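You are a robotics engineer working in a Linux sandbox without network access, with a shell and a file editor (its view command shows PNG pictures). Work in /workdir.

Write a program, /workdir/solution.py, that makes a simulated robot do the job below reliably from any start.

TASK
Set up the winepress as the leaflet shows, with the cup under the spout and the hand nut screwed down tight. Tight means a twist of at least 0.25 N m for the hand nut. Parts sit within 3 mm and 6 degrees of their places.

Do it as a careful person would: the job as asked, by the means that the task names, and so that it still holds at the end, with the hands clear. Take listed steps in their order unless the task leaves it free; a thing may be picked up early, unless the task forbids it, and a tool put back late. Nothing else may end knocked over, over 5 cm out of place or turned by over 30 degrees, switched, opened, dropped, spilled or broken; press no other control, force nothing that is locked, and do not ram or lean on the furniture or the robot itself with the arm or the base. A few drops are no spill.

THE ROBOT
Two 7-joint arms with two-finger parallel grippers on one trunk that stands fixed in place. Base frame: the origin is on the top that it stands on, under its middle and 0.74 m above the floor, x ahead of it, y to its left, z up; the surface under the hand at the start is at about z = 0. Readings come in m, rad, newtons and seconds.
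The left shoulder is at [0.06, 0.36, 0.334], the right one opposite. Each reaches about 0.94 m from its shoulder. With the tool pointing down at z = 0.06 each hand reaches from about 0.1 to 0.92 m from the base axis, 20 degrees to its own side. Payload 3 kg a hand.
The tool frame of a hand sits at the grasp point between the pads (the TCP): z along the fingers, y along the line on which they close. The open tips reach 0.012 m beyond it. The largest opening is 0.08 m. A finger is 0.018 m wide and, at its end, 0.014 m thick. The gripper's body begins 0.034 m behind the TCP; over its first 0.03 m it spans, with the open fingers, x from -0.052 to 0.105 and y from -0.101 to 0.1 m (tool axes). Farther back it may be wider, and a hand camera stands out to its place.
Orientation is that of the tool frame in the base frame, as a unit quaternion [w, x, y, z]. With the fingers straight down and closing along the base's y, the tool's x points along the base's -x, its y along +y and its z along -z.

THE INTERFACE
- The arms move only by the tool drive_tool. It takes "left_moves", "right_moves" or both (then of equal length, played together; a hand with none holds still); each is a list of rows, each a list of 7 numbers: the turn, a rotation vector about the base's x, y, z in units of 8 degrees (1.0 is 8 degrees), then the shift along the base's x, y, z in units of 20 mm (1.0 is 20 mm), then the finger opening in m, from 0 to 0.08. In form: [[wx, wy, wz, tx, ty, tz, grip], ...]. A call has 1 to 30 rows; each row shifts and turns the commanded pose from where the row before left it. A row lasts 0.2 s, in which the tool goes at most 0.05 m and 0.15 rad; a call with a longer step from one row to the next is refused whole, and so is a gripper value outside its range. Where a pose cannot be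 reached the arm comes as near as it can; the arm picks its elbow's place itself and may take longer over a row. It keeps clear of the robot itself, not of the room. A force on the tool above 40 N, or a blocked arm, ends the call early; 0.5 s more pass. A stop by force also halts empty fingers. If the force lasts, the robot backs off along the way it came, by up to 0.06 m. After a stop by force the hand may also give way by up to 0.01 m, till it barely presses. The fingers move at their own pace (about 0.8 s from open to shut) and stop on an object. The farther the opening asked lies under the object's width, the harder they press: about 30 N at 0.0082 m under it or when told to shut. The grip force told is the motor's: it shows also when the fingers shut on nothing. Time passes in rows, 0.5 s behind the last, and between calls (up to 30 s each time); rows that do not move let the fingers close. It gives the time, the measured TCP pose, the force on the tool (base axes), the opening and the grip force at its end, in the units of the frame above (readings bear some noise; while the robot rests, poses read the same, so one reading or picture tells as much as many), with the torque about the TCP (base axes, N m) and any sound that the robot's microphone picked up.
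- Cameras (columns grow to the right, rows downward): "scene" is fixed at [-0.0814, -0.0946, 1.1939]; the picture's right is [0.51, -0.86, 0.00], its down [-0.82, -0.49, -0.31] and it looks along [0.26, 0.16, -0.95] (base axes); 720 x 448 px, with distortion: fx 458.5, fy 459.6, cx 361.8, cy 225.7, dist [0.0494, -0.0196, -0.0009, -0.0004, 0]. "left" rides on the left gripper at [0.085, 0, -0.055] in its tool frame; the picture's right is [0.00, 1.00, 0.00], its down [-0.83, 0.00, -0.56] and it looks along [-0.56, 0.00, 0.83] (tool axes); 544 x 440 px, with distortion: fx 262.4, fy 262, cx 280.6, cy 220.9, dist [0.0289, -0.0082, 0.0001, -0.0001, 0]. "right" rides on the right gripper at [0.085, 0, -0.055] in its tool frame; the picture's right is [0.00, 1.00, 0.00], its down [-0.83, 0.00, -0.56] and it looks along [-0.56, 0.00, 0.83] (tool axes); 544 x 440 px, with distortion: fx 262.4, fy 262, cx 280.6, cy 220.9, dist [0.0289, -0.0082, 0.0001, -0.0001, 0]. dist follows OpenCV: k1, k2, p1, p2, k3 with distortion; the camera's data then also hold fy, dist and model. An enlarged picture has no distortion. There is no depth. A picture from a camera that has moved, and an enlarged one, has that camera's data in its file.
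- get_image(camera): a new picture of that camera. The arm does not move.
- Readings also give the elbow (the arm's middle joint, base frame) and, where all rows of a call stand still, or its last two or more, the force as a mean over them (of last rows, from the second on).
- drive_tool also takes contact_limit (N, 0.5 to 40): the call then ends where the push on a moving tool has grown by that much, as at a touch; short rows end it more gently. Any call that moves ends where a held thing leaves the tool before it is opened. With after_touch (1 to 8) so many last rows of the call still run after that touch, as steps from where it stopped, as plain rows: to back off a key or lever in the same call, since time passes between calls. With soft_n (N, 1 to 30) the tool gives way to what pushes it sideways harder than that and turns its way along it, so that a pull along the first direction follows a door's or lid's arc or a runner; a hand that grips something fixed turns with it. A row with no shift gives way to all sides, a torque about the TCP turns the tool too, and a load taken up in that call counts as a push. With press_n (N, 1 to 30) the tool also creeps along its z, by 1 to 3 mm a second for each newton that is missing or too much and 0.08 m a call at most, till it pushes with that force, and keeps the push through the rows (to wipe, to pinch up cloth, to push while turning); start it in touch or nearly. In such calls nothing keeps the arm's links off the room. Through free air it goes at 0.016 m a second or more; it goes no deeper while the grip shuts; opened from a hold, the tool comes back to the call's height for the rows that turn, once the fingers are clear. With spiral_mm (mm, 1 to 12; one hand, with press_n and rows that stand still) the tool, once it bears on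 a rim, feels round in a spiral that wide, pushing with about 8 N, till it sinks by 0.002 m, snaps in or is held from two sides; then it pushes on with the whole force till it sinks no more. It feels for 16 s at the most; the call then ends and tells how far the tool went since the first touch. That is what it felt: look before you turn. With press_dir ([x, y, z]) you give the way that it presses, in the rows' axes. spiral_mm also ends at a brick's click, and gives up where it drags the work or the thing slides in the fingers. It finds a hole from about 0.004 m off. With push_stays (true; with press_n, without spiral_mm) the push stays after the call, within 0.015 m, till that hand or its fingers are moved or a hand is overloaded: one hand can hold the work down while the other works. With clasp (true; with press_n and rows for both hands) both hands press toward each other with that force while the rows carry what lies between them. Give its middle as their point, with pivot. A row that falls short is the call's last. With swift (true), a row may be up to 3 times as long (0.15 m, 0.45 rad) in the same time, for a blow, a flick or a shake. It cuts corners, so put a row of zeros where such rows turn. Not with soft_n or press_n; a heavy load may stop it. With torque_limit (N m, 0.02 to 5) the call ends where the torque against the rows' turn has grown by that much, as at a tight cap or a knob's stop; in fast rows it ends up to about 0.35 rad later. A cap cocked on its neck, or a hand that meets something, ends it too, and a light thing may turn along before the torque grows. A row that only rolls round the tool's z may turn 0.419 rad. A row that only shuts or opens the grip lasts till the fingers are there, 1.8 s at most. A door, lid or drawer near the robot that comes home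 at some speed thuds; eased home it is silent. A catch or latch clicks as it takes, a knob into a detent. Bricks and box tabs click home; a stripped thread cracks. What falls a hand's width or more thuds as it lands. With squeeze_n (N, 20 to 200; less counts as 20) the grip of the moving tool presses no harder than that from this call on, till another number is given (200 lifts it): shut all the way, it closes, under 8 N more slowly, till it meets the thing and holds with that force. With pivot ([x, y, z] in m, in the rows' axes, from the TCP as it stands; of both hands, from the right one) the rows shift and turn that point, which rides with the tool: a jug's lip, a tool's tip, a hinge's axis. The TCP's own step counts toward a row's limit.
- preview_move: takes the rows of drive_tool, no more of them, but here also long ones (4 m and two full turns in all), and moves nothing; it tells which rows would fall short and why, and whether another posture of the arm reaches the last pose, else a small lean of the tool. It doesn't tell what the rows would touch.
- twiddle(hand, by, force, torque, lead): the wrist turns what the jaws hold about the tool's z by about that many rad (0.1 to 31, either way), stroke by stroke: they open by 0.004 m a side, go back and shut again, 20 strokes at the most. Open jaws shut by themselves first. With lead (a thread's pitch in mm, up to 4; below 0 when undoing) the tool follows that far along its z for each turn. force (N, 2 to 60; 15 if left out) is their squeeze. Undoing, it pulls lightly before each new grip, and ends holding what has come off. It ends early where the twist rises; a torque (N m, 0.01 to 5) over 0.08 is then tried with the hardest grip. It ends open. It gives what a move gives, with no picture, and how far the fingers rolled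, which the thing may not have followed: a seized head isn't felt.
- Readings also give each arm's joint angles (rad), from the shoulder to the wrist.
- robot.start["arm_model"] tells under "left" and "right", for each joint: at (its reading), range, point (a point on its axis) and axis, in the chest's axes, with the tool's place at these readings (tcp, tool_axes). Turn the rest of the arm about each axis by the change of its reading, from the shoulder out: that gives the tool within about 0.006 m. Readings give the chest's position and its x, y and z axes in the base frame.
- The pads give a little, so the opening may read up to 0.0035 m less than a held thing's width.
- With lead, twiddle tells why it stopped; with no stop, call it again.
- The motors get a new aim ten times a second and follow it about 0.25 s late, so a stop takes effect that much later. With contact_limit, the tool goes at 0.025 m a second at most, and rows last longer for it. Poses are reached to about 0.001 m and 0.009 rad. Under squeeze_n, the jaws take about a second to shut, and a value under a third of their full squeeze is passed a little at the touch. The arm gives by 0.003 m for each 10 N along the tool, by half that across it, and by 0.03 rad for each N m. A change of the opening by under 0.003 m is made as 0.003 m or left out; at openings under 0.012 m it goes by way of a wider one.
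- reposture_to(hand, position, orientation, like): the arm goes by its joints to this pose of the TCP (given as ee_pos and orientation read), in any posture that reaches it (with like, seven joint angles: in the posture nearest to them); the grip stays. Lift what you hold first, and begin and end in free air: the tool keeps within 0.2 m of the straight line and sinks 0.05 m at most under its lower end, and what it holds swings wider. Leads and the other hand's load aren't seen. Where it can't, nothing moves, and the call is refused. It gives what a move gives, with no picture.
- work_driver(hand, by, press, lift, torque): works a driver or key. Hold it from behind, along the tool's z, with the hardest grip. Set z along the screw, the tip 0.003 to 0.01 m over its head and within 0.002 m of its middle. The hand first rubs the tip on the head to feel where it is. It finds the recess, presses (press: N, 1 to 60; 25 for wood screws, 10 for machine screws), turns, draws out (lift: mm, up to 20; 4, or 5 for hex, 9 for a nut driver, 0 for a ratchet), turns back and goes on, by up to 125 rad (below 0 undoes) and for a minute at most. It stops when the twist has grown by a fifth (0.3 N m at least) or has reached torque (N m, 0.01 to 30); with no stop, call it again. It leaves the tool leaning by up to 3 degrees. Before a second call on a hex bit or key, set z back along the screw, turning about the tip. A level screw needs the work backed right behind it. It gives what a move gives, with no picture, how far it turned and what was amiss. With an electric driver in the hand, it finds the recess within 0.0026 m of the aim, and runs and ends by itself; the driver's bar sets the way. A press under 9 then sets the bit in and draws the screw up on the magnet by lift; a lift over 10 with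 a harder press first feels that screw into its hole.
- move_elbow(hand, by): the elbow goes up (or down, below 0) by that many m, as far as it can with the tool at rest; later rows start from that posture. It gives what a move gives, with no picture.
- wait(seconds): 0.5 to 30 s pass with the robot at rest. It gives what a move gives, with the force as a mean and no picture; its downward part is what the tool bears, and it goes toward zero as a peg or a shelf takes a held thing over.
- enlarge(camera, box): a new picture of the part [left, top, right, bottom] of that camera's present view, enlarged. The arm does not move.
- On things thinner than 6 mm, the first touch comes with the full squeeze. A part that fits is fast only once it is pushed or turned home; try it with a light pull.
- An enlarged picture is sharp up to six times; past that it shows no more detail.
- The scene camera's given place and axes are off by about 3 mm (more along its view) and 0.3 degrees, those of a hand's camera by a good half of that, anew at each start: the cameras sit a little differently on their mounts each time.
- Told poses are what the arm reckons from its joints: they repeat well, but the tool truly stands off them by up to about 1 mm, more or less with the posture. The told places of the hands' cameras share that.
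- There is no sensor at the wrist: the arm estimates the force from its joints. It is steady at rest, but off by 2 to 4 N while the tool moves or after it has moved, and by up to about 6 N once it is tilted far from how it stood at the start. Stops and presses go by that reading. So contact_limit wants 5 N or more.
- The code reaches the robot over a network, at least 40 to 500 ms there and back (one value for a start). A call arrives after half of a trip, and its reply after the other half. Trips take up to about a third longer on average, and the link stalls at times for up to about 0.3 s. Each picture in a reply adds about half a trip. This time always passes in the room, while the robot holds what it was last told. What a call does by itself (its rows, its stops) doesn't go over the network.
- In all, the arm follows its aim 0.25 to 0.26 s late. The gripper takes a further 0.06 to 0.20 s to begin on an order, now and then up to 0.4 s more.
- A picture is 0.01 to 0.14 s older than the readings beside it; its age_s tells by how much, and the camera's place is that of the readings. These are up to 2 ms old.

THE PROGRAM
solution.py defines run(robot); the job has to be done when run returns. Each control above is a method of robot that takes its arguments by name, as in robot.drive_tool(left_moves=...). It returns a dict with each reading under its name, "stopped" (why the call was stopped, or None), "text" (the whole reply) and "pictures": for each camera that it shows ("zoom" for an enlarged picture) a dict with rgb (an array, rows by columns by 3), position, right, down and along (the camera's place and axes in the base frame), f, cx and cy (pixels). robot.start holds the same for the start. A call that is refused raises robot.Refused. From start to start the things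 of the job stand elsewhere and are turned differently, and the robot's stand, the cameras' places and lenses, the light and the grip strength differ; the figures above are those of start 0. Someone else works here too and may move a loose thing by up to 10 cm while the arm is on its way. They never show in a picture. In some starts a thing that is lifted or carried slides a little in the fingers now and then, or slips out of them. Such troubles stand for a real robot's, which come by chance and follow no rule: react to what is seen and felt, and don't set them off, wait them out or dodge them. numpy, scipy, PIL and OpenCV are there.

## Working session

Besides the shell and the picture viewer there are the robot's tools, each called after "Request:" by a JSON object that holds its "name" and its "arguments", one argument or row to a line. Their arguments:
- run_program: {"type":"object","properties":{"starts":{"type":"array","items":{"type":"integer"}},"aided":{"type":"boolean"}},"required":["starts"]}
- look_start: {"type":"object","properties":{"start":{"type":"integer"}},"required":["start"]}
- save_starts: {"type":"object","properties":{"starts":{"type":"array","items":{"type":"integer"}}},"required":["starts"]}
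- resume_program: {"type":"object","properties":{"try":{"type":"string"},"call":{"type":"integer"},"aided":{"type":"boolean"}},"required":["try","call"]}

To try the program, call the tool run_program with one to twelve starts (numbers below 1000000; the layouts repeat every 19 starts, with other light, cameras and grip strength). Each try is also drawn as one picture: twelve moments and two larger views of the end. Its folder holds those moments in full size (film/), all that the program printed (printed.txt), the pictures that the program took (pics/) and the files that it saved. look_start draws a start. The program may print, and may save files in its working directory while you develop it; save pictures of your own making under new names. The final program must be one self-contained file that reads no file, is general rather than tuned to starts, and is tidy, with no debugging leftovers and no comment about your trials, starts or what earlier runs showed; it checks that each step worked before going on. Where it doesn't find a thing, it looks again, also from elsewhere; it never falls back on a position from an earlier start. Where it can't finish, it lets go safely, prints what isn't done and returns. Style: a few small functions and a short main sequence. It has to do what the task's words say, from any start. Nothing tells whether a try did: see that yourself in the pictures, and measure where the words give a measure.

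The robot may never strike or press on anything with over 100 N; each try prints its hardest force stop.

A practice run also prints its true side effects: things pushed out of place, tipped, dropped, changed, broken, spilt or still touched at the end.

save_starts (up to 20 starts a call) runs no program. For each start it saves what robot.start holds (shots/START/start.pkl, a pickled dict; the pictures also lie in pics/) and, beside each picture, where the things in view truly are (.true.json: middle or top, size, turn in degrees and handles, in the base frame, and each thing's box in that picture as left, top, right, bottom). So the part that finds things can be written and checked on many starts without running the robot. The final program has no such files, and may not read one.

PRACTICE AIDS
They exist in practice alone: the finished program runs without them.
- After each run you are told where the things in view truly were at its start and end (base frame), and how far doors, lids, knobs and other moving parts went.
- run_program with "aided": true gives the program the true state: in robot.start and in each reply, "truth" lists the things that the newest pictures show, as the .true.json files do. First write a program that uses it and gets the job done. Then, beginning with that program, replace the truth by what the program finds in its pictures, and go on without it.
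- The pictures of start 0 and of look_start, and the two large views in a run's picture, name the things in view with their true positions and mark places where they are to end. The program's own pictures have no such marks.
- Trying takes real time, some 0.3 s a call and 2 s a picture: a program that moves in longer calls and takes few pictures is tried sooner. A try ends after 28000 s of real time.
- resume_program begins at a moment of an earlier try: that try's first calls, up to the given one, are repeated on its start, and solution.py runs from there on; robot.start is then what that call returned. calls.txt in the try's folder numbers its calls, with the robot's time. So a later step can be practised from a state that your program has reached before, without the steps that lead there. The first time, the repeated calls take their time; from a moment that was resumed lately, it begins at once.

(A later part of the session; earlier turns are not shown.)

```bash
cd /workdir; cat src/c_find.py src/d_parts.py
```

```text
# ---------------------------------------------------------------- finding things

STANDING = [30 * MM, 30 * MM, 0.3 * MM, 0.1 * DEG, 0.1 * DEG, 20 * DEG]
GRID = np.stack(np.meshgrid(np.arange(-0.2, 1.1, 0.004), np.arange(-0.9, 0.9, 0.004), indexing="ij"), -1)


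def from_above(picture, image, z):
    """The image's values on GRID at that height; zero where the picture does not reach."""
    pixels = picture.project(np.dstack([GRID, np.full(GRID.shape[:2], z)]))
    return sample(image, pixels) * picture.covers(pixels)


def peaks(values, width, least):
    """The places on GRID where the smoothed values peak, the highest first."""
    smooth = cv2.GaussianBlur(values.astype(np.float32), (0, 0), width / 0.004)
    found = (smooth > least) & (smooth == ndimage.maximum_filter(smooth, 11))
    return GRID[found][np.argsort(-smooth[found])]


def find_wall(pictures):
    """A frame on the table's far edge, where the green wall begins, with x into the wall."""
    green, border, rise = [], [], []
    for picture in pictures:
        wall = cv2.GaussianBlur(from_above(picture, picture.likeness(WALL_COLOUR), 0), (0, 0), 1.5)
        table = ndimage.binary_dilation(from_above(picture, picture.likeness(TABLE_COLOUR), 0) > 0.2, iterations=5)
        slope = np.dstack(np.gradient(wall))
        steep = table & (np.linalg.norm(slope, axis=-1) > 0.03)
        green.append(GRID[wall > 0.6]), border.append(GRID[steep]), rise.append(slope[steep])
    green, border, rise = (np.concatenate(each) for each in (green, border, rise))
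    bounds, best = np.arange(0.3, 1.3, 0.004), (15, None)
    for yaw in np.arange(-80, 80, 0.5) * DEG:
        way = np.array([np.cos(yaw), np.sin(yaw)])
        edge = np.histogram(border @ way, bounds, weights=(rise @ way) * (unit(rise) @ way > 0.9))[0]
        merit = np.convolve(edge, (1, 2, 1), "same") - 0.01 * np.searchsorted(np.sort(green @ way), bounds[1:] - 0.02)
        if merit.max() > best[0]:
            best = merit.max(), flat(yaw=yaw) @ flat(x=bounds[merit.argmax()])
    return best[1]


def find_press(picture):
    for spot in peaks(from_above(picture, picture.likeness(POMACE_COLOUR), 0.14), 0.04, 0.25)[:1]:
        basket = search(picture, Thing(PRESS, flat(*spot)), 0.04, np.arange(0, 18, 3) * DEG, grain=3 * MM)
        basket = fit(picture, basket, STANDING, reach=3 * MM)
        return max((fit(picture, Thing(PRESS, basket.pose @ flat(yaw=stave * 18 * DEG)), STANDING)
                    for stave in range(20)), key=lambda thing: thing.score)
    return Thing(PRESS, flat(), 0.0)


def find_leaflet(picture, wall, others):
    """It stands along the wall. The score counts edges out of view as missing."""
    best = Thing(LEAFLET, flat(), 0.0)
    for along in np.arange(-1.1, 1.1, 0.08):
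        guess = Thing(LEAFLET, wall @ flat(-0.14, along, 0, -90 * DEG))
        if len(picture.edges_of(guess, others)[0]) > 60:
            found = fit(picture, search(picture, guess, 0.06, np.arange(-9, 10, 3) * DEG, others, 6 * MM),
                        STANDING, others, 6 * MM)
            found.score *= len(picture.edges_of(found, others)[0]) / len(LEAFLET.outline(np.array([0, -1, 1]))[0])
            best = max(best, found, key=lambda thing: thing.score)
    return best


def refit(picture, thing, reach, swing=0.0, others=()):
    """Finds a standing thing again, within that reach and swing of where it is thought to be."""
    yaws = np.linspace(-swing, swing, 2 * round(swing / (5 * DEG)) + 1)
    return fit(picture, search(picture, thing, reach, yaws, others, max(1.5 * MM, reach / 10)), STANDING, others)


def guesses(picture, kind, known):
    """Poses on the table, outside the known things, at which a part of that kind may be."""
    table = cv2.erode((picture.likeness(TABLE_COLOUR) > 0.5).astype(np.uint8), np.ones((7, 7)))
    if table.any():
        cv2.fillConvexPoly(table, cv2.convexHull(cv2.findNonZero(table)), 1)
    free = table > cv2.dilate(picture.mask([*picture.blockers, *known]), np.ones((5, 5)))
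    tinted = from_above(picture, picture.likeness(kind.colour) * free, 0.015)
    yaws = np.arange(0, 360 / kind.turns, 8) * DEG if kind.turns else [0]
    for spot in peaks(tinted, 0.3 * kind.shape.radius, 0.15)[:8]:
        for stance in kind.stances:
            guess = Thing(kind.shape, flat(*(spot - apply(stance, kind.shape.middle)[:2])) @ stance)
            if picture.has_good_view(guess, known, 0.5):
                guess = search(picture, guess, 0.012 + 0.3 * kind.shape.radius, yaws, known, 2.5 * MM)
                yield fit(picture, guess, STANDING, known, 3 * MM)


# ---------------------------------------------------------------- the parts and their seats

@dataclass(eq=False)
class Grasp:
    """The hand's pose in a part's frame, the part's width between the pads, and the opening to come in with."""
    pose: np.ndarray
    width: float
    gape: float


def pinch(width, sole, x=0, y=0, yaw=0, lean=0, spare=24):
    """A grasp in mm and degrees: the pads' middle over x, y, and the lowest edge of the finger tips at sole."""
    height = sole + 7 * np.cos(lean * DEG) + 9 * abs(np.sin(lean * DEG))
    pose = tool(x * MM, y * MM, height * MM, yaw * DEG, lean * DEG) @ frame((0, 0, -5 * MM))
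    return Grasp(pose, width * MM, min(width + spare, 80) * MM)


@dataclass(eq=False)
class Kind:
    """A kind of loose part.

    turns: in how many turns about its axis it looks the same (0: in any).
    grasps: ways to take it off the table. stances: how it may rest there.
    """
    name: str
    shape: Shape
    count: int
    colour: tuple
    turns: int
    grasps: list
    stances: tuple = (flat(),)
    squeeze: float = 200

    def same_poses(self, pose):
        count = self.turns or 18
        return [pose @ flat(yaw=2 * np.pi * i / count) for i in range(count)]


LEANS = (0, 22, 10, 33, 45, 60, -12, -25)
PLATES = Kind("pressure plate", PLATE, 1, ((-1.3, -0.02, -0.1), (0.35, 0.05, 0.06)), 0,
              [pinch(36, 8.5, lean=lean) for lean in LEANS])
NUTS = Kind("hand nut", NUT, 1, ((-0.75, 0.68, -0.02), (0.5, 0.2, 0.1)), 6,
            [pinch(50, 5, yaw=30, lean=lean) for lean in LEANS])
HALF_BOARDS = Kind("half board", HALF_BOARD, 2, ((-0.2, 0.22, 0.28), (0.22, 0.05, 0.08)), 1,
                   [pinch(width, 15, 0, 33.5, yaw + back, lean, spare) for lean in LEANS for back in (0, 180)
                    for width, yaw, spare in ((14, 0, 24), (38, 90, 13))])
BLOCKS = Kind("block", BLOCK, 4, ((-0.7, 0.28, 0.2), (0.35, 0.09, 0.14)), 2,
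              [pinch(20, 7, x, lean=lean) for x in (0, -35, 35) for lean in LEANS])
WASHERS = Kind("washer", WASHER, 1, ((-0.2, 0.17, 0.56), (0.4, 0.08, 0.13)), 0,
               [pinch(36, 0, lean=lean) for lean in LEANS[:5]], (flat(z=0.008), flat()))
CUPS = Kind("cup", CUP, 1, ((-0.4, -0.02, -0.09), (0.4, 0.035, 0.045)), 0,
            [pinch(58, 15, lean=lean) for lean in LEANS], squeeze=20)
KINDS = {kind.shape: kind for kind in (PLATES, NUTS, HALF_BOARDS, BLOCKS, WASHERS, CUPS)}


@dataclass(eq=False)
class Step:
    """A step of the leaflet.

    seats: where the parts go, in the press's frame (x from the spindle toward the spout).
    grasps: those that leave the hand room at the seat.
    way: offsets from the seat through which the part comes in; it is aligned at the last one.
    play: by how much the fingers open to let go.
    """
    name: str
    kind: Kind
    seats: list
    grasps: list
    way: list
    play: float = 12 * MM


STEPS = [
    Step("cup under the spout", CUPS, [flat(0.1464, 0, 0.012)], [pinch(58, 15, lean=lean) for lean in (-25, 22, 45)],
         [(0.03, 0, 0.075), (0.025, 0, 0.005), (0, 0, 0.005)]),
    Step("half boards", HALF_BOARDS, [flat(z=0.14), flat(z=0.14, yaw=np.pi)],
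         [pinch(14, 14.8, 11.5, 33.5, 0, 30), pinch(14, 14.8, -11.5, 33.5, 180, 30)],
         [(0, 0.02, 0.125), (0, 0.02, 0.034), (0, 0.002, 0.032)], 5 * MM),
    Step("lower blocks", BLOCKS, [flat(0.03, 0, 0.154, np.pi / 2), flat(-0.03, 0, 0.154, np.pi / 2)],
         [pinch(20, 13, 50), pinch(20, 13, 47.5, lean=20)], [(0, 0, 0.115), (0, 0, 0.024)], 6 * MM),
    Step("upper blocks", BLOCKS, [flat(0, 0.03, 0.174), flat(0, -0.03, 0.174)],
         [pinch(20, 9, 40), pinch(20, 9, 32, lean=20), pinch(20, 9, 25, lean=45)],
         [(0, 0, 0.095), (0, 0, 0.015)], 6 * MM),
    Step("pressure plate", PLATES, [flat(z=0.2)], PLATES.grasps[:2], [(0, 0, 0.085), (0, 0, 0.053)]),
    Step("washer", WASHERS, [flat(z=0.221)], WASHERS.grasps[:1], [(0, 0, 0.065), (0, 0, 0.032)]),
    Step("hand nut", NUTS, [flat(z=0.238)], NUTS.grasps[:2], [(0, 0, 0.05), (0, 0, 0.015)]),
]
NUT_DOWN = flat(z=0.228)
```

```bash
cd /workdir; cat src/e_arm.py src/f_hand.py src/g_bench.py
```

```text
# ---------------------------------------------------------------- the arms

EASY = np.array([0, -0.3, 0, 2.3, 0, 1.2, -0.8])
PARKED = np.array([-0.3, -0.6, 0, 1.45, 0, 2.2, -0.8])
CAMERA = frame((0.085, 0, -0.055), (0, -34.17 * DEG, 0)) @ flat(yaw=np.pi / 2)
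HAND_SPHERES = np.array(
    [(0, y, z, 21) for y in range(-82, 83, 20) for z in (-54, -85)]
    + [(-36, 0, -57, 21), (-36, 0, -70, 21), (88, 0, -61, 24), (55, 0, -79, 14), (0, 0, -130, 48), (0, 0, -185, 52),
       (0, 62, -130, 28), (0, -62, -130, 28)]) * MM
FOREARM_SPHERES = np.array([(300, 0, 66), (230, 0, 62), (165, 35, 52), (115, 72, 38), (65, 82, 42), (0, 75, 60),
                            (0, 0, 58)]) * MM
FINGER_SPHERES = np.array([(3, 7.5, 4.5, 7.5), (-3, 7.5, 4.5, 7.5), (0, 9, -7, 9), (0, 16, -22, 12)]) * MM


def fingers(pose, opening):
    return [Thing(FINGER, pose @ flat(yaw=yaw) @ flat(y=opening / 2)) for yaw in (0, np.pi)]


def aimed(orientation, target, distance):
    """The hand's pose, turned like the one given, that puts the target in the middle of its camera's view."""
    return shifted(orientation, target - apply(orientation @ CAMERA, distance * UP))


class Arm:
    """An arm's kinematics, for many postures at once."""

    def __init__(self, start, hand):
        model, chest = start["arm_model"][hand], np.array(start["chest position"])
        self.at, self.limits = np.array(model["at"]), np.transpose(model["range"])
        self.points, self.axes = model["point"] + chest, unit(np.array(model["axis"], float))
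        self.side = np.sign(self.axes[0, 2])
        self.tool = frame(model["tcp"] + chest, Rotation.from_matrix(np.transpose(model["tool_axes"])).as_rotvec())

    def forward(self, postures):
        """The hand's poses, and each joint's place and axis."""
        turn, shift, points, axes = np.tile(np.eye(3), (len(postures), 1, 1)), 0, [], []
        for point, axis, angle in zip(self.points, self.axes, (postures - self.at).T):
            points.append(turn @ point + shift), axes.append(turn @ axis)
            turn = turn @ Rotation.from_rotvec(angle[:, None] * axis).as_matrix()
            shift = points[-1] - turn @ point
        poses = np.tile(np.eye(4), (len(postures), 1, 1))
        poses[:, :3, :3], poses[:, :3, 3] = turn, shift
        return poses @ self.tool, np.stack(points, 1), np.stack(axes, 1)

    def solve(self, postures, goals, rounds):
        """Postures near the given ones that reach the goals, and by how much they miss them."""
        for left in range(rounds, -1, -1):
            poses, points, axes = self.forward(postures)
            turn = Rotation.from_matrix(goals[:, :3, :3] @ poses[:, :3, :3].transpose(0, 2, 1)).as_rotvec()
            miss = np.c_[goals[:, :3, 3] - poses[:, :3, 3], turn]
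            if not left:
                return postures, np.abs(miss).max(1)
            moves = np.concatenate([np.cross(axes, poses[:, None, :3, 3] - points), axes], 2)
            undo = moves @ np.linalg.inv(moves.transpose(0, 2, 1) @ moves + 1e-4 * np.eye(6))
            low, high = np.maximum(0.4 - np.abs(postures[None] - self.limits[:, None]), 0)
            wish = (low - high) * (left > 4)
            step = wish + (undo @ (miss - (wish[:, None] @ moves)[:, 0])[..., None])[..., 0]
            postures = np.clip(postures + step / np.maximum(1, np.abs(step).max(1, keepdims=True) / 0.3), *self.limits)

    def postures_for(self, goals, swivel):
        """Postures that reach the goals, with the elbow swung aside by about the swivel."""
        reach = goals[:, :2, 3] - self.points[0, :2]
        heading, yaw = np.arctan2(reach[:, 1], reach[:, 0]), np.arctan2(-goals[:, 0, 1], goals[:, 1, 1])
        postures = np.tile(EASY + swivel * np.array([-0.9, 0.4 * swivel, 1, 0, -0.5, 0, 0]), (len(goals), 1))
        postures[:, 0] += self.side * heading
        postures[:, 6] += (self.side * (heading - yaw) - EASY[6] + np.pi) % (2 * np.pi) - np.pi
        return self.solve(np.clip(postures, *self.limits), goals, 24)

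    def spheres(self, postures, opening, load=None):
        """Centres and radii of spheres that wrap the arm, its hand and what that carries."""
        poses, points, axes = self.forward(postures)
        jaw = FINGER_SPHERES + (0, opening / 2, 0, 0)
        parts = [HAND_SPHERES, jaw, jaw * (1, -1, 1, 1)]
        if load:
            parts.append(np.c_[apply(load.pose, load.shape.skin), np.zeros(len(load.shape.skin))])
        hand = np.concatenate(parts)
        shoulder, upper, elbow, wrist, roll = (points[:, i] for i in (1, 2, 3, 5, 6))
        forearm = axes[:, 4] * np.sign(((wrist - elbow) * axes[:, 4]).sum(1, keepdims=True))
        links = [((shoulder + 3 * upper) / 4, 0.068), (upper, 0.068), (roll - 0.107 * poses[:, :3, 2], 0.052)]
        links += [(elbow + side * axes[:, 3], 0.066) for side in (-0.055, 0, 0.055)]
        links += [(wrist - back * forearm + self.side * aside * axes[:, 5], radius)
                  for back, aside, radius in FOREARM_SPHERES]
        centres = np.concatenate([hand[:, :3] @ poses[:, :3, :3].transpose(0, 2, 1) + poses[:, None, :3, 3],
                                  np.stack([centre for centre, _ in links], 1)], 1)
        return centres, np.r_[hand[:, 3], [radius for _, radius in links]]


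@dataclass
class Mover:
    """Plans for one arm among obstacles, each given with the berth it wants, and the other arm's spheres."""
    arm: Arm
    opening: float
    load: Thing
    obstacles: list
    other_arm: tuple

    def clearance(self, postures, floor):
        centres, radii = self.arm.spheres(postures, self.opening, self.load)
        room = np.full(centres.shape[:2], 0.05)
        radii = np.broadcast_to(radii, room.shape)
        for thing, berth in self.obstacles:
            near = np.linalg.norm(centres - thing.middle, axis=-1) - radii < thing.shape.radius + berth + 0.05
            room[near] = np.minimum(room[near], thing.distance(centres[near]) - radii[near] - berth)
        distance, which = cKDTree(self.other_arm[0][0]).query(centres, 3)
        room = np.minimum(room, (distance - self.other_arm[1][which]).min(-1) - radii - 0.015)
        return np.minimum(room, 5 * (centres[..., 2] - radii - floor)).min(1)

    def trace(self, postures, ways, floor=-5 * MM):
        """Follows each way in straight lines; gives how comfortable that is, or -inf where it cannot be done."""
        trail, worst = [postures], 0
        for a, b in zip(ways.transpose(1, 0, 2, 3), ways.transpose(1, 0, 2, 3)[1:]):
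            count = int(np.linalg.norm((b - a)[:, :3, 3], axis=1).max() / 0.04) + 1
            for share in np.arange(1, count + 1) / count:
                goals = b.copy()
                goals[:, :3, 3] = (a + share * (b - a))[:, :3, 3]
                postures, miss = self.arm.solve(postures, goals, 3)
                trail.append(postures)
                worst = np.maximum(worst, miss)
        trail = np.array(trail)
        slack = np.minimum(trail - self.arm.limits[0] - (0, 0, 0, 0.35, 0, 0, 0), self.arm.limits[1] - trail).min((0, 2))
        able = (worst < MM) & (slack > 0.04)
        room = np.full(len(ways), -1.0)
        if able.any():
            room[able] = self.clearance(trail[:, able].reshape(-1, 7), floor).reshape(len(trail), -1).min(0)
        comfort = np.minimum(slack / 0.3, 1) + np.minimum(room / 0.015, 1) - 0.1 * np.abs(trail[-1][:, [2, 4]]).sum(1)
        return np.where(able & (room > 0), comfort, -np.inf)

    def rate(self, ways):
        """For each way, the comfort of the best posture to begin it in, and that posture."""
        ways = np.array(ways)
        comforts, starts = np.full(len(ways), -np.inf), np.zeros((len(ways), 7))
        for swivel in (0, 0.7, -0.7, 1.5, -1.5):
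            postures, miss = self.arm.postures_for(ways[:, 0], swivel)
            tried = np.flatnonzero((miss < MM) & (comforts < 1.5))
            if len(tried):
                comfort = self.trace(postures[tried], ways[tried])
                better = tried[comfort > comforts[tried]]
                comforts[tried], starts[better] = np.maximum(comforts[tried], comfort), postures[better]
        return comforts, starts

    def route(self, start, goal, floor):
        """Postures to go through, joint by joint, from the start to the goal; None if there is no free route."""
        ends = np.array([start, goal] * 3)
        raised = self.arm.forward(ends)[0]
        raised[:, 2, 3] = np.maximum(raised[:, 2, 3] + np.repeat((0.05, 0.1, 0.15), 2), np.repeat((0.2, 0.33, 0.45), 2))
        folded = [np.r_[posture[0], PARKED[1:6], posture[6]] for posture in (start, goal, (start + goal) / 2)]
        nodes = np.r_[ends[:2], self.arm.solve(ends, raised, 12)[0], folded, [PARKED, EASY]]
        a, b = np.triu_indices(len(nodes), 1)
        shares = np.linspace(0, 1, 21)[:, None, None]
        room = self.clearance((nodes[a] + shares * (nodes[b] - nodes[a])).reshape(-1, 7), floor).reshape(21, -1)
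        free = room.min(0) > np.minimum(0, np.where(a == 0, room[0] - MM, 0))
        cost = np.zeros((len(nodes), len(nodes)))
        cost[a, b] = free * (0.5 + np.abs(nodes[a] - nodes[b]).max(1) + 30 * np.maximum(0.03 - room, 0).sum(0))
        length, before = shortest_path(cost, directed=False, return_predecessors=True, indices=0)
        if np.isinf(length[1]):
            return None
        route = [1]
        while before[route[0]] != 0:
            route.insert(0, before[route[0]])
        return nodes[route]


# ---------------------------------------------------------------- the robot's controls

class Trouble(Exception):
    """Something did not go as planned; the message tells what."""


class Hand:
    """An arm with its gripper and camera. load is what it holds, in the tool's frame."""

    def __init__(self, robot, name):
        self.robot, self.name, self.arm = robot, name, Arm(robot.start, name)
        self.readings, self.lens = dict(robot.start), robot.start["pictures"][name]
        self.opening, self.mount, self.load = 0.08, np.eye(4), None
        self.attempt, self.failures = None, []

    def call(self, control, **arguments):
        """Runs a control; gives why it was stopped, or None."""
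        try:
            self.readings.update(getattr(self.robot, control)(**arguments))
        except self.robot.Refused as refusal:
            raise Trouble(f"{control} was refused: {refusal}") from None
        return self.readings["stopped"]

    def reading(self, name):
        return np.array(self.readings[f"{self.name}_{name}"])

    @property
    def posture(self):
        return self.reading("joint angles")

    @property
    def pose(self):
        return frame(self.reading("ee_pos"), Rotation.from_quat(np.roll(self.reading("orientation"), -1)).as_rotvec())

    @property
    def held(self):
        return Thing(self.load.shape, self.pose @ self.load.pose)

    def drive(self, goal, **guards):
        turn, shift = turn_between(self.pose, goal), (goal - self.pose)[:3, 3]
        count = int(max(np.linalg.norm(shift) / 0.02, np.linalg.norm(turn) / 0.08)) + 1
        row = [*(turn / count / (8 * DEG)).tolist(), *(shift / count / 0.02).tolist(), self.opening]
        return self.call("drive_tool", **{f"{self.name}_moves": [row] * min(count, 30)}, **guards)

    def feel(self, goal):
        """Goes toward the goal till it is there or touches something; gives the distance left."""
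        for _ in range(4):
            before = self.pose
            if not self.drive(goal, contact_limit=8) or gap(before, self.pose) < 1.5 * MM:
                break
        return gap(self.pose, goal)

    def grip(self, opening, **limits):
        self.opening = float(min(opening, 0.08))
        self.call("drive_tool", **{f"{self.name}_moves": [[0, 0, 0, 0, 0, 0, self.opening]]}, **limits)

    def jump(self, posture):
        goal = self.arm.forward(posture[None])[0][0]
        return self.call("reposture_to", hand=self.name, position=goal[:3, 3].tolist(), like=posture.tolist(),
                         orientation=np.roll(Rotation.from_matrix(goal[:3, :3]).as_quat(), 1).tolist())

    def picture(self, thing=None):
        """The camera's whole view, or the part of it around the thing."""
        size = np.array(np.shape(self.lens["rgb"])[1::-1])
        middle, half = size / 2, size / 2
        if thing:
            pixels = Picture(self.lens, self.pose @ CAMERA).project(apply(thing.pose, thing.shape.corners))
            low, high = np.clip(pixels.min(0), 0, size), np.clip(pixels.max(0), 0, size)
            half = half * np.clip(1.35 * ((high - low) / size).max(), 0.2, 1)
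            middle = np.clip((low + high) / 2, half, size - half)
        self.call("enlarge", camera=self.name, box=np.r_[middle - half, middle + half].round().astype(int).tolist())
        data = self.readings["pictures"]["zoom"]
        return Picture(data, camera_pose(data) @ self.mount, fingers(self.pose, self.reading("grip_width")))


# ---------------------------------------------------------------- planning and getting about

LIFT = 0.06


class Bench:
    """The two hands, and what is known to stand where."""

    def __init__(self, robot):
        self.hands = [Hand(robot, name) for name in HANDS]
        self.wall = self.press = self.leaflet = None
        self.loose, self.seated, self.last_seen = [], [], []
        self.bases = [Thing(POLE, flat())] + [Thing(ARM_BASE, flat(*hand.arm.points[0, :2])) for hand in self.hands]

    def other(self, hand):
        return self.hands[hand is self.hands[0]]

    def things(self, but=None):
        known = [*self.bases, self.press, self.leaflet, *self.loose, *self.seated]
        return [thing for thing in known if thing and thing is not but]

    def lacks(self, kind):
        return sum(part.shape is kind.shape for part in self.loose + self.seated) < kind.count

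    def mover(self, hand, opening, load=None, but=None, at_seat=False, other_posture=PARKED):
        """A planner for the hand. At a seat it may come close to the press and to the parts on it."""
        obstacles = [(Thing(WALL, self.wall), 0.03)] + [(base, 2 * MM) for base in self.bases]
        obstacles += [(part, 4 * MM) for part in self.loose + self.seated * (not at_seat) if part is not but]
        if self.press:
            obstacles.append((Thing(PRESS_BULK, self.press.pose), 0 if at_seat else 4 * MM))
        if self.leaflet:
            obstacles.append((Thing(LEAFLET_BULK, self.leaflet.pose), 0.008))
        return Mover(hand.arm, opening, load, obstacles, self.other(hand).arm.spheres(other_posture[None], 0.08))

    @property
    def floor(self):
        """The height above which fast moves meet nothing unknown."""
        return 0.048 if self.press and self.leaflet else 0.29


@dataclass
class Choice:
    """A hand, the posture that it begins in, and how it holds a part that is at the pose."""
    comfort: float = -np.inf
    hand: Hand = None
    posture: np.ndarray = None
    pose: np.ndarray = None
    grasp: Grasp = None

    def __bool__(self):
        return bool(np.isfinite(self.comfort))


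def best(choices):
    return max(choices, key=lambda choice: choice.comfort, default=Choice())


def choices(hand, mover, ways, poses, grasp=None):
    """One choice for each way. Postures from which something went wrong count for less."""
    comforts, postures = mover.rate(ways)
    for failed in hand.failures:
        comforts -= np.abs(postures - failed).max(1) < 0.3
    return [Choice(comfort, hand, posture, pose, grasp) for comfort, posture, pose in zip(comforts, postures, poses)]


def backed_off(pose):
    return pose @ frame((0, 0, -0.07))


def ways_to_take(bench, hand, grasp, poses, part=None):
    ways = [[backed_off(at), at, shifted(at, LIFT * UP)] for at in np.array(poses) @ grasp.pose]
    return choices(hand, bench.mover(hand, grasp.gape, but=part), ways, poses, grasp)


def way_to_take(bench, hand, grasp, part):
    return best(ways_to_take(bench, hand, grasp, KINDS[part.shape].same_poses(part.pose), part))


def way_to_seat(bench, hand, grasp, step, seat, part=None):
    seat = bench.press.pose @ seat
    poses = step.kind.same_poses(seat)
    ways = [[shifted(at, seat[:3, :3] @ offset) for offset in step.way] + [at, backed_off(at)]
            for at in np.array(poses) @ grasp.pose]
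    return best(choices(hand, bench.mover(hand, grasp.width + step.play, but=part, at_seat=True), ways, poses, grasp))


def ways_to_view(bench, hand, target, distance, leans):
    poses = [aimed(tool(0, 0, 0, yaw * DEG, lean * DEG), target, distance)
             for yaw in range(0, 360, 20) for lean in leans]
    return choices(hand, bench.mover(hand, 0.08), [[pose] for pose in poses], poses)


def travel(bench, hand, posture):
    """Takes the hand through free air to the posture."""
    mover = bench.mover(hand, hand.reading("grip_width"), hand.load, other_posture=bench.other(hand).posture)
    route = mover.route(hand.posture, posture, bench.floor)
    if route is None:
        raise Trouble(f"no free route for the {hand.name} arm")
    for a, b in zip([hand.posture, *route], route):
        count = int(np.abs(b - a)[:6].max() / 1.1) + 1
        for share in np.arange(1, count + 1) / count:
            if stopped := hand.jump(a + share * (b - a)):
                raise Trouble(stopped)


def park(bench, hand):
    if np.abs(hand.posture - PARKED).max() > 0.1:
        travel(bench, hand, PARKED)


def go(bench, choice):
    """Brings the chosen hand to its posture, with the other one out of the way."""
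    if not choice:
        raise Trouble("out of reach")
    choice.hand.attempt = choice.posture
    park(bench, bench.other(choice.hand))
    travel(bench, choice.hand, choice.posture)
    choice.hand.call("wait", seconds=0.5)
```

```bash
cd /workdir; cat src/h_look.py src/i_work.py; cat dev/hook.py dev/l.sh dev/v.py
```

```text
# ---------------------------------------------------------------- looking around

SPOTS = [(0.36, 0.28), (0.36, -0.28), (0.15, 0), (0.58, -0.05), (0.55, -0.45), (0.2, -0.5), (0.58, 0.3), (0.25, 0.55)]
FREE = [4 * MM] * 3 + [1 * DEG] * 3


def tour(bench, spots):
    """Takes a camera over each spot in turn, first looking straight down and then aslant; yields its hand."""
    for lean, (x, y) in product((34, 5), spots):
        hand = bench.hands[bool(y < 0)]
        try:
            go(bench, best(ways_to_view(bench, hand, np.array([x, y, 0]), 0.5, [lean])))
        except Trouble:
            continue
        yield hand


def note_fixtures(bench, picture):
    if not bench.press and (press := find_press(picture)).score > 0.58:
        bench.press = press
    if not bench.leaflet and (leaflet := find_leaflet(picture, bench.wall, bench.things())).score > 0.48:
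        bench.leaflet = leaflet
    return bench.press and bench.leaflet


def get_bearings(bench):
    """Finds the wall before anything moves, then parks the arms and finds the press and the leaflet."""
    for swing in (0, 0.3, -0.6, 0.3):
        for hand in bench.hands * bool(swing):
            hand.drive(hand.pose @ flat(yaw=swing))
        pictures = [hand.picture() for hand in bench.hands]
        if (wall := find_wall(pictures)) is not None:
            bench.wall = wall
            break
    else:
        raise Trouble("the wall was not found")
    for hand in bench.hands * 2:
        with suppress(Trouble):
            park(bench, hand)
    views = chain(pictures, (hand.picture() for hand in tour(bench, SPOTS)))
    if not any(note_fixtures(bench, picture) for picture in views):
        raise Trouble("the press or the leaflet was not found")


def sightings_of_press(bench, hand):
    """Pictures of the press from four sides, each with where it seems to stand."""
    views = [view for view in ways_to_view(bench, hand, apply(bench.press.pose, 0.13 * UP), 0.32, (8, 45))
             if view.comfort > 1.2]
    sightings, taken = [], [best(views).pose]
    while views and len(sightings) < 4:
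        view = views.pop(np.argmax([min(np.linalg.norm(turn_between(view.pose, pose)) for pose in taken)
                                    for view in views]))
        with suppress(Trouble):
            go(bench, view)
            picture = hand.picture(bench.press)
            press = fit(picture, refit(picture, bench.press, 0.012), FREE)
            if press.score > 0.55:
                sightings.append((picture, press)), taken.append(view.pose)
    return sightings


def calibrate(bench):
    """Finds how the cameras truly sit on the hands, and with that where the press truly stands."""
    sightings = [sightings_of_press(bench, hand) for hand in bench.hands]
    if min(map(len, sightings)) < 2:
        raise Trouble("the press could not be seen well")
    spread = np.r_[0.02, 0.02, 0.05, ([2 * MM] * 3 + [0.25 * DEG] * 3) * 2]

    def poses(values):
        x, y, yaw, *mounts = values * spread
        return bench.press.pose @ flat(x, y, 0, yaw), [frame(*mount) for mount in np.reshape(mounts, (2, 2, 3))]

    def misses(values):
        press, mounts = poses(values)
        return np.r_[values, np.ravel([
            (picture.project(apply(picture.pose @ inverse(picture.pose @ mount) @ press, PRESS.skin))
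             - picture.project(apply(seen.pose, PRESS.skin))) / picture.pixels_per_metre(seen.middle) / (2 * MM)
            for mount, each in zip(mounts, sightings) for picture, seen in each])]

    bench.press.pose, mounts = poses(least_squares(misses, np.zeros(15), loss="soft_l1").x)
    for hand, mount in zip(bench.hands, mounts):
        hand.mount = mount


def scan(bench, hand):
    """Adds the missing parts that the hand's camera sees, each borne out by an enlarged picture."""
    wide = hand.picture()
    for kind in filter(bench.lacks, KINDS.values()):
        for guess in sorted(guesses(wide, kind, bench.things()), key=lambda guess: -guess.score):
            if guess.score > 0.45 and bench.lacks(kind) and all(
                    part.distance(guess.middle[None])[0] > 0.01 for part in bench.loose):
                part = refit(hand.picture(guess), guess, 5 * MM, 5 * DEG, bench.things())
                if part.score > 0.6:
                    bench.loose.append(part)


def survey(bench, spots=()):
    """Looks around, at the given spots first, till every part is accounted for."""
    if any(map(bench.lacks, KINDS.values())):
        for hand in tour(bench, [*spots, *SPOTS]):
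            scan(bench, hand)
            if not any(map(bench.lacks, KINDS.values())):
                break


# ---------------------------------------------------------------- handling the parts

IN_PADS = [5 * MM, 5 * MM, 1 * MM, 0.7 * DEG, 0.7 * DEG, 8 * DEG]
KNOWN = [1.5 * MM, 1.5 * MM, 1 * MM, 0.15 * DEG, 0.15 * DEG, 0.5 * DEG]
SEATED = [3 * MM] * 3 + [3 * DEG, 3 * DEG, 5 * DEG]


def reach(hand, goal, slack=3 * MM):
    if (left := hand.feel(goal)) > slack:
        raise Trouble(f"the {hand.name} hand stopped {left / MM:.0f} mm short")


def look_at_load(bench, hand):
    """Measures how the load sits between the pads, where it may have slid or swung."""
    pads = hand.pose @ frame(turn=(np.pi / 2, 0, 0))
    picture = hand.picture(hand.held).relative_to(pads)
    others = [Thing(thing.shape, inverse(pads) @ thing.pose) for thing in [bench.press]]
    before = Thing(hand.load.shape, inverse(pads) @ hand.held.pose)
    same = fit(picture, before, IN_PADS, others)
    slid = fit(picture, search(picture, before, 0.014, np.arange(-28, 29, 4) * DEG, others), IN_PADS, others)
    load = slid if slid.score > same.score + 0.08 else same
    if load.score < 0.45:
        raise Trouble(f"the {KINDS[load.shape].name} does not show in the hand")
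    hand.load = Thing(load.shape, inverse(hand.pose) @ pads @ load.pose, load.score)


def look_at_press(bench, hand):
    """The press's pose as the hand's camera sees it from where it is."""
    others = bench.seated + ([hand.held] if hand.load else [])
    press = fit(hand.picture(), bench.press, KNOWN, others)
    return (press if press.score > 0.45 else bench.press).pose


def pick(bench, choice, part):
    hand, grasp, kind = choice.hand, choice.grasp, KINDS[part.shape]
    hand.grip(grasp.gape)
    go(bench, choice)
    seen = refit(hand.picture(part), Thing(part.shape, choice.pose), 0.012, 10 * DEG, bench.things(but=part))
    bench.loose.remove(part)
    bench.last_seen = [part.middle[:2]]
    if seen.score < 0.55:
        raise Trouble(f"the {kind.name} is no longer where it was")
    at = seen.pose @ grasp.pose
    reach(hand, at @ frame((0, 0, -0.045)))
    reach(hand, at)
    hand.grip(0, squeeze_n=kind.squeeze)
    hand.load = Thing(part.shape, inverse(grasp.pose))
    if abs(hand.reading("grip_width") - grasp.width) > 4 * MM:
        hand.load = None
        hand.grip(grasp.gape)
        raise Trouble(f"the fingers did not close on the {kind.name}")
    reach(hand, shifted(hand.pose, LIFT * UP), 0.01)
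    look_at_load(bench, hand)


def lower(hand, pose):
    """Brings the load down on to the pose, and a little farther if nothing bears it there."""
    goal = pose @ inverse(hand.load.pose)
    hand.feel(shifted(goal, -2.5 * MM * UP))
    return (hand.pose - goal)[2, 3]


def let_go(hand, play):
    hand.load = None
    hand.grip(hand.reading("grip_width") + play)
    reach(hand, backed_off(hand.pose), 0.01)


def hold_of(hand):
    return Grasp(inverse(hand.load.pose), float(hand.reading("grip_width")), 0.08)


def place(bench, hand, step, seat):
    choice = way_to_seat(bench, hand, hold_of(hand), step, seat)
    go(bench, choice)
    target = inverse(bench.press.pose) @ choice.pose
    stops = [shifted(target, seat[:3, :3] @ offset) for offset in step.way]
    look_at_load(bench, hand)
    for stop in stops[1:]:
        reach(hand, bench.press.pose @ stop @ inverse(hand.load.pose))
    for _ in range(3):
        look_at_load(bench, hand)
        press = look_at_press(bench, hand)
        goal = press @ stops[-1] @ inverse(hand.load.pose)
        if gap(hand.held.pose, press @ stops[-1]) < 0.7 * MM and np.linalg.norm(turn_between(goal, hand.pose)) < DEG:
            break
        reach(hand, goal)
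    if (left := lower(hand, press @ target)) > 2.5 * MM:
        raise Trouble(f"the {step.kind.name} stopped {left / MM:.0f} mm above its seat")
    let_go(hand, step.play)
    check_seat(bench, hand, Thing(step.kind.shape, target))


def check_seat(bench, hand, wanted):
    """Books the part as seated if it shows at the wanted pose on the press."""
    wanted = Thing(wanted.shape, look_at_press(bench, hand) @ wanted.pose)
    part = fit(hand.picture(wanted), wanted, SEATED, [bench.press, *bench.seated], 3 * MM)
    off, turn = np.linalg.norm(part.middle - wanted.middle), np.linalg.norm(turn_between(part.pose, wanted.pose))
    if part.score < 0.45 or off > 2.5 * MM or turn > 4.5 * DEG:
        if part.score > 0.45:
            bench.loose.append(part)
        raise Trouble(f"the {KINDS[part.shape].name} is off its seat")
    bench.seated.append(part)


def free_poses(bench, kind):
    """Poses on open table, well away from everything."""
    spots = np.array([(x, y, 0.01) for x in np.arange(0.24, 0.66, 0.05) for y in np.arange(-0.4, 0.41, 0.05)])
    things = [Thing(WALL, bench.wall), Thing(LEAFLET_BULK, bench.leaflet.pose), *bench.things()]
    room = np.min([thing.distance(spots) for thing in things], axis=0)
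    spots = spots[room > kind.shape.radius + 0.035]
    yaws = np.arange(0, 360, 30) * DEG
    return [flat(x, y, 0, yaw) @ frame(-kind.shape.middle * (1, 1, 0))
            for x, y, _ in spots[::len(spots) // 24 + 1] for yaw in yaws]


def set_down(bench, hand, holds):
    """Puts the load on the table, if possible where one of the holds (a hand and its grasp) can take it."""
    kind, hold = KINDS[hand.load.shape], hold_of(hand)
    hold.gape = hold.width + 0.012
    ways = list(filter(None, ways_to_take(bench, hand, hold, free_poses(bench, kind))))
    if not ways:
        raise Trouble(f"no room to put the {kind.name} down")
    poses = [way.pose for way in ways]
    later = [[way.comfort for way in ways_to_take(bench, *each, poses)] for each in holds]
    for way, comfort in zip(ways, np.max(later + [[-2] * len(ways)], axis=0)):
        way.comfort += comfort
    choice = best(ways)
    choice.posture = hand.arm.solve(choice.posture[None], shifted(choice.pose @ hold.pose, LIFT * UP)[None], 8)[0][0]
    go(bench, choice)
    look_at_load(bench, hand)
    reach(hand, shifted(choice.pose @ inverse(hand.load.pose), 0.02 * UP))
    lower(hand, choice.pose)
    let_go(hand, 0.012)
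    bench.loose.append(Thing(kind.shape, choice.pose))


def fetch_and_seat(bench, step, seats):
    """Seats the handiest part and returns its seat; or moves an awkward one to where it can be taken well."""
    parts = [part for part in bench.loose if part.shape is step.kind.shape]
    if not parts:
        raise Trouble(f"no {step.kind.name} was found")
    options, holds = [], []
    for hand, grasp in product(bench.hands, step.grasps):
        comfort, seat = max((way_to_seat(bench, hand, grasp, step, seat, parts[0]).comfort, i)
                            for i, seat in enumerate(seats))
        if np.isfinite(comfort):
            holds.append((hand, grasp))
            for part in parts:
                choice = way_to_take(bench, hand, grasp, part)
                options.append((comfort + choice.comfort, choice, part, seat))
    if not holds:
        raise Trouble("the seat is out of reach")
    _, choice, part, seat = max(options, key=lambda option: option[0])
    if choice:
        pick(bench, choice, part)
        place(bench, choice.hand, step, seats[seat])
        del seats[seat]
    else:
        choice = best(way_to_take(bench, hand, grasp, parts[0]) for hand in bench.hands for grasp in step.kind.grasps)
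        if not choice:
            raise Trouble(f"the {step.kind.name} cannot be grasped where it lies")
        pick(bench, choice, parts[0])
        set_down(bench, choice.hand, holds)


def recover(bench):
    """Backs the hands out of whatever they were doing and frees them."""
    for hand in bench.hands:
        if hand.attempt is not None:
            hand.failures.append(hand.attempt)
        if hand.load and hand.reading("grip_width") < 5 * MM:
            hand.load, bench.last_seen = None, [hand.pose[:2, 3]]
        if hand.pose[2, 3] < 0.3:
            hand.feel(shifted(hand.pose, 0.08 * UP))
        if hand.load:
            set_down(bench, hand, [])


def do_step(bench, step):
    seats = list(step.seats)
    for _ in range(8 * len(seats)):
        try:
            survey(bench, bench.last_seen)
            fetch_and_seat(bench, step, seats)
        except Trouble as trouble:
            print(f"{step.name}: {trouble}")
            recover(bench)
        if not seats:
            return
    raise Trouble("too many tries")


def tighten(bench):
    nut, grasp = bench.seated[-1], NUTS.grasps[0]
    ways = [way for hand in bench.hands
            for way in ways_to_take(bench, hand, grasp, NUTS.same_poses(flat(*nut.pose[:3, 3], yaw_of(nut.pose))), nut)]
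    for way in filter(None, ways):
        way.comfort -= 0.3 * abs(way.posture[6] - EASY[6])
    choice = best(ways)
    hand = choice.hand
    hand.grip(grasp.gape)
    go(bench, choice)
    nut = fit(hand.picture(nut), Thing(NUT, choice.pose), FREE, bench.things(but=nut))
    reach(hand, flat(*nut.pose[:3, 3], yaw_of(nut.pose)) @ grasp.pose)
    for _ in range(4):
        if stopped := hand.call("twiddle", hand=hand.name, by=31, force=15, torque=0.45, lead=2):
            break
    print(stopped)
    hand.opening = 0.08
    reach(hand, backed_off(hand.pose))


def run(robot):
    bench = Bench(robot)
    try:
        get_bearings(bench)
        calibrate(bench)
        for step in STEPS:
            do_step(bench, step)
        tighten(bench)
        for hand in bench.hands:
            park(bench, hand)
    except Trouble as trouble:
        print("Not done:", trouble)


# ---- dev hook
import pickle, sys, time, traceback
np.set_printoptions(precision=2, suppress=True, linewidth=200)
_NAMES = {id(v): k for k, v in list(globals().items()) if isinstance(v, Shape)}
_TN = {'HALF_BOARD': 'half board', 'BLOCK': 'notched block', 'PLATE': 'pressure plate', 'WASHER': 'thick washer', 'NUT': 'hand nut', 'CUP': 'enamel cup', 'LEAFLET': 'leaflet'}
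_S = dict(n=0, t=0, fits=[], log=open('log.txt', 'w'), truth=[], depth=0, bench=None)
def _log(*a):
    print(f"{_S['n']:4d} {_S['t']:6.1f}", ' ' * _S['depth'], *a, file=_S['log'], flush=True)
def _show(T): return np.r_[T[:3, 3] * 1000, np.degrees(Rotation.from_matrix(T[:3, :3]).as_euler('xyz'))].round(1)
def _th(t): return (_NAMES[id(t.shape)], t.pose, t.score)
def _vs(t):
    n = _TN.get(_NAMES[id(t.shape)]); c = [x for x in _S['truth'] if x['name'] == n]
    if not c: return ''
    m = apply(t.pose, np.array([0, 0.0345, 0.015])) if t.shape is HALF_BOARD else t.middle
    x = min(c, key=lambda x: np.linalg.norm(m - x['centre']))
    return f"truth-est {((x['centre'] - m) * 1000).round(1)} yaw {x['yaw']} tilt {x['tilt']}"
_call = Hand.call
def _call2(self, control, **a):
    try: r = _call(self, control, **a)
    except Trouble as e:
        _log('REFUSED', control, e); raise
    _S['n'] += 1; _S['t'] = self.readings['t']
    if 'truth' in self.readings and control == 'enlarge':
        t = self.readings['truth']; _S['truth'] = t['things'] if isinstance(t, dict) else t
    if control == 'enlarge':
        self.readings['pictures']['zoom']['n'] = _S['n']
    elif control != 'wait':
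        rows = a.get(self.name + '_moves')
        what = f"{len(rows)}x{np.array(rows[0][3:6]) * 20 * len(rows)} g{rows[0][6] * 1000:.0f}" if rows else ''
        extra = [l[:200] for l in self.readings['text'].split('\n') if not l.startswith(('left_', 'right_', 'chest', 't:', 'left joints', 'right joints', 'stopped in row')) and l]
        _log('.', self.name[0], control, what, _show(self.pose), 'w%.1f' % (self.reading('grip_width') * 1000), 'F', self.reading('contact_force'), 'q', self.posture, ('STOP ' + r[:90]) if r else '', *extra)
    return r
Hand.call = _call2
_fit = fit
def fit(picture, thing, slack, others=(), reach=2 * MM):
    r = _fit(picture, thing, slack, others, reach)
    who = sys._getframe(1).f_code.co_name
    if who == 'refit': who = sys._getframe(2).f_code.co_name
    if who not in ('guesses', '<genexpr>', 'find_leaflet', 'find_press'):
        _S['fits'].append(dict(who=who, n=picture.data.get('n'), pose=picture.pose, blockers=[_th(t) for t in picture.blockers], thing=_th(thing), others=[_th(t) for t in others], slack=slack, reach=reach, result=_th(r), truth=_S['truth']))
        _log('fit', who, _NAMES[id(r.shape)], '%.2f' % r.score, _show(r.pose), 'moved', ((r.middle - thing.middle) * 1000).round(1), _vs(r) if who != 'look_at_load' else '')
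    return r
def _wrap(name, after=None):
    f = globals()[name]
    def g(*a, **k):
        if not after: _log('>', name, *[x.name for x in a if hasattr(x, 'name')], *[f'{x.hand.name} {x.comfort:.2f}' for x in a if isinstance(x, Choice) and x])
        _S['depth'] += 1
        try: r = f(*a, **k)
        except Trouble as e:
            _log('!', name, e); raise
        finally: _S['depth'] -= 1
        if after: after(r, *a)
        return r
    globals()[name] = g
for _n in ('pick', 'place', 'set_down', 'recover', 'do_step', 'tighten', 'scan'): _wrap(_n)
_wrap('look_at_load', lambda r, b, h: _log('load', _show(h.load.pose), _vs(h.held)))
_wrap('calibrate', lambda r, b: _log('press', _show(b.press.pose), *[_show(h.mount) for h in b.hands]))
_wrap('get_bearings', lambda r, b: _log('wall', _show(b.wall), 'press', _show(b.press.pose), '%.2f' % b.press.score, 'leaflet', _show(b.leaflet.pose), '%.2f' % b.leaflet.score))
_run = run
def run(robot):
    try: _run(robot)
    except Exception: _log(traceback.format_exc()); raise
    finally: pickle.dump(_S['fits'], open('fits.pkl', 'wb'))
#!/bin/sh
# usage: l.sh 013_1 from to
r=${1%_*}; s=${1#*_}
grep -v -e reposture -e sightings /workdir/runs/${r}_start$s/log.txt | awk -v a=${2:-0} -v b=${3:-99999} '$1>=a && $1<=b' | sed -e 's/  */ /g' -e 's/\[ /[/g' -e 's/drive_tool //' -e 's/ q \[[^]]*\]//' -e 's/stopped in row .* hand): the force on the tool changed.*/touch/' -e 's/look_at_//' | cut -d' ' -f1,2,4- | sed 's/^ //' | cut -c1-${4:-170}
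exec(open('/workdir/dev/lib.py').read())
ims=[]
for a in sys.argv[1:]:
    run,ns=a.split(':'); run=glob.glob(f'/workdir/runs/{run.split("_")[0]}_start{run.split("_")[1]}')[0].split('/')[-1]; F=fits(run)
    for n in ns.split(','):
        raw=n.endswith('r'); n=int(n.rstrip('r')); c=[f for f in F if f['n']==n]
        ims.append(zoom_of(run,n)['rgb'] if raw or not c else fdraw(max(c,key=lambda f:f['result'][2])))
sheet(ims,3 if len(ims)!=4 else 2)
```

```bash
cd /workdir; cat dev/lib.py; cat dev/t13.py; ls runs | tail -20; ls runs/013_start1 | head -20
```

```text
import pickle,sys,glob,time
for f in sorted(glob.glob('/workdir/src/[a-z]_*.py')): exec(compile(open(f).read(),f,'exec'))
np.set_printoptions(precision=4,suppress=True,linewidth=200)
def load(n): return pickle.load(open('/workdir/runs/'+n+'.pkl','rb'))
def pic(d,w=None):
    bl=[]
    if 'tool' in d:
        T=np.eye(4);T[:3,3],T[:3,:3]=d['tool']; bl=fingers(T,w if w is not None else d.get('grip',0.08))
    if d.get('dist') is not None:
        K=np.array([[d['f'],0,d['cx']],[0,d['fy'],d['cy']],[0,0,1]]);K2=K.copy();K2[1,1]=d['f']
        d={**d,'rgb':cv2.undistort(d['rgb'],K,np.array(d['dist'],float),None,K2)}
    return Picture(d,camera_pose(d),bl)
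def draw(p,things,scale=1.5,others=(),label=None):
    im=cv2.resize(p.rgb.astype(np.uint8),None,fx=scale,fy=scale,interpolation=cv2.INTER_CUBIC)
    sl=p.slopes(1.0)
    for t in things:
        l,n=p.edges_of(t,[o for o in list(others)+list(things) if o is not t])
        if not len(l): continue
        px=p.project(apply(t.pose,l)); m,c=nearest_edges(sl,px,n,1.5)
        for (u,v),a,b in zip((px+0.5)*scale-0.5,m,c):
            cv2.circle(im,(int(u*16),int(v*16)),14,(0,255,0) if abs(a)<1.5 and b>0.25 else (0,200,255),-1,cv2.LINE_AA,4)
    if label: cv2.putText(im,label,(5,18),0,0.55,(255,255,255),2); cv2.putText(im,label,(5,18),0,0.55,(0,0,0),1)
    return im
def sheet(ims,cols,out='/workdir/my/m.png'):
    h=max(i.shape[0] for i in ims);w=max(i.shape[1] for i in ims)
    ims=[np.pad(i,((0,h-i.shape[0]),(0,w-i.shape[1]),(0,0))) for i in ims]
    while len(ims)%cols: ims.append(ims[0]*0)
    cv2.imwrite(out,np.vstack([np.hstack(ims[i:i+cols]) for i in range(0,len(ims),cols)])[...,::-1])
def show(T): return np.r_[T[:3,3]*1000,np.degrees(Rotation.from_matrix(T[:3,:3]).as_euler('xyz'))].round(2)
SH={'half board':HALF_BOARD,'notched block':BLOCK,'pressure plate':PLATE,'thick washer':WASHER,'hand nut':NUT,'enamel cup':CUP,'peg rest':PEG_REST,'leaflet':LEAFLET}
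def tpose(t):
    T=flat(t['centre'][0],t['centre'][1],t['foot_top_z'][0],t['yaw']*DEG)
    return T@frame((0,-0.0345,0)) if t['name']=='half board' else T
def tthings(tr):
    tr=tr['things'] if isinstance(tr,dict) else tr
    return [(t['name'],Thing(SH[t['name']],tpose(t))) for t in tr if t['name'] in SH]
import json
def truth0(s):
    T={}
    for c in ('scene','left','right'):
        for t in json.load(open(f'/workdir/shots/{s}/pics/000_{c}.true.json'))['things']: T[(t['name'],tuple(t['centre']))]=t
    return list(T.values())
NAMES={id(v):k for k,v in list(globals().items()) if isinstance(v,Shape)}
class R_: pass
def bench_of(s):
    L=pickle.load(open('/workdir/dev/layouts.pkl','rb'))
    r=R_(); r.start=pickle.load(open(f'/workdir/shots/{s}/start.pkl','rb'))
    b=Bench(r); l=L[s]; b.wall=l['wall']; b.press=Thing(PRESS,l['press'] if s!=10 else flat(0.395,-0.05,0,-np.pi/2))
    for n,p in l['things']:
        if n=='leaflet': b.leaflet=Thing(LEAFLET,p)
        elif n!='peg rest': b.loose.append(Thing(SH[n],p))
    return b
def why(m,way):
    out=[]
    for sw in (0,0.9,-0.9):
        q,miss=m.arm.postures_for(np.array(way[:1]),sw)
        if miss[0]>MM: out.append('noIK'); continue
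        tr=[q[0]];worst=0
        for a,b in zip(way,way[1:]):
            n=int(gap(a,b)/0.04)+1
            for k in range(1,n+1):
                g=b.copy();g[:3,3]=(a+k/n*(b-a))[:3,3]
                q,miss=m.arm.solve(q,g[None],3);tr.append(q[0]);worst=max(worst,miss[0])
        tr=np.array(tr); sl=np.minimum(tr-m.arm.limits[0],m.arm.limits[1]-tr).min(0)
        c,r=m.arm.spheres(tr,m.opening,m.load)
        rooms=[((t.distance(c)-r-be),NAMES[id(t.shape)]) for t,be in m.obstacles]
        d,w=cKDTree(m.other_arm[0][0]).query(c,3); rooms.append(((d-m.other_arm[1][w]).min(-1)-r-0.04,'other')); rooms.append((c[...,2]-r+5*MM,'floor'))
        ro,n=min(rooms,key=lambda x:x[0].min())
        out.append(f'miss{worst*1000:.0f} q{sl.argmin()+1}:{sl.min():.2f} {n}:{ro.min()*1000:.0f}@{ro.min(0).argmin()}')
    return ' | '.join(out)
from PIL import Image
def th(x): return Thing(globals()[x[0]],x[1],x[2])
def fits(run):
    F=pickle.load(open(f'/workdir/runs/{run}/fits.pkl','rb'))
    for f in F: f['run']=run
    return F
def zoom_of(run,n):
    calls=[int(l.split()[0]) for l in open(f'/workdir/runs/{run}/calls.txt') if 'enlarge' in l]
    n=sorted(int(f.split('/')[-1].split('_')[0]) for f in glob.glob(f'/workdir/runs/{run}/pics/*_zoom.png'))[calls.index(n)]
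    d=json.load(open(f'/workdir/runs/{run}/pics/{n:03d}_zoom.json')); d['rgb']=np.array(Image.open(f'/workdir/runs/{run}/pics/{n:03d}_zoom.png').convert('RGB')); return d
def fpic(f):
    return Picture(zoom_of(f['run'],f['n']),f['pose'],[th(b) for b in f['blockers']])
def fdraw(f,scale=1.0,thing=None):
    p=fpic(f); t=thing or th(f['result'])
    return draw(p,[t],scale,[th(o) for o in f['others']],f"{f['run'][4:]} {f['n']} {f['who']} {t.score:.2f}")
exec(open('dev/lib.py').read())
for s in [int(a) for a in sys.argv[1:]] or range(19):
    b=bench_of(s); out=[]; t0=time.time()
    for step in STEPS:
        S=np.array([[seating(b,h,step,b.press.pose@seat,g,next((p for p in b.loose if p.shape is CUP),None)).comfort for h in b.hands for g in step.grasps] for seat in step.seats])
        if S.max(1).min()<1: out.append('SEAT '+step.name+str(S.round(1)))
        if step.name=='upper blocks': continue
        for part in b.loose:
            if part.shape is step.kind.shape:
                T=np.array([taking(b,h,step.kind,part,g).comfort for h in b.hands for g in step.grasps])
                c=np.minimum(S,T).max(1)
                if np.isinf(c).all():
                    r=best(taking(b,h,step.kind,part,g) for h in b.hands for g in step.kind.grasps)
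                    out.append('%s(%.2f,%.2f,%.0f)%.1f'%(step.name[:6],*part.middle[:2],np.degrees(yaw_of(part.pose)),r.comfort))
    print(s,' '.join(out),round(time.time()-t0))
006_start0
007_start0
008_start0
009_start0
010_start0
010_start1
010_start2
010_start3
010_start4
010_start5
010_start6
010_start7
010_start8
010_start9
011_start0
012_start0
013_start0
013_start1
013_start2
013_start5
calls.txt
film
film.png
fits.pkl
log.txt
pics
printed.txt
solution.py
```

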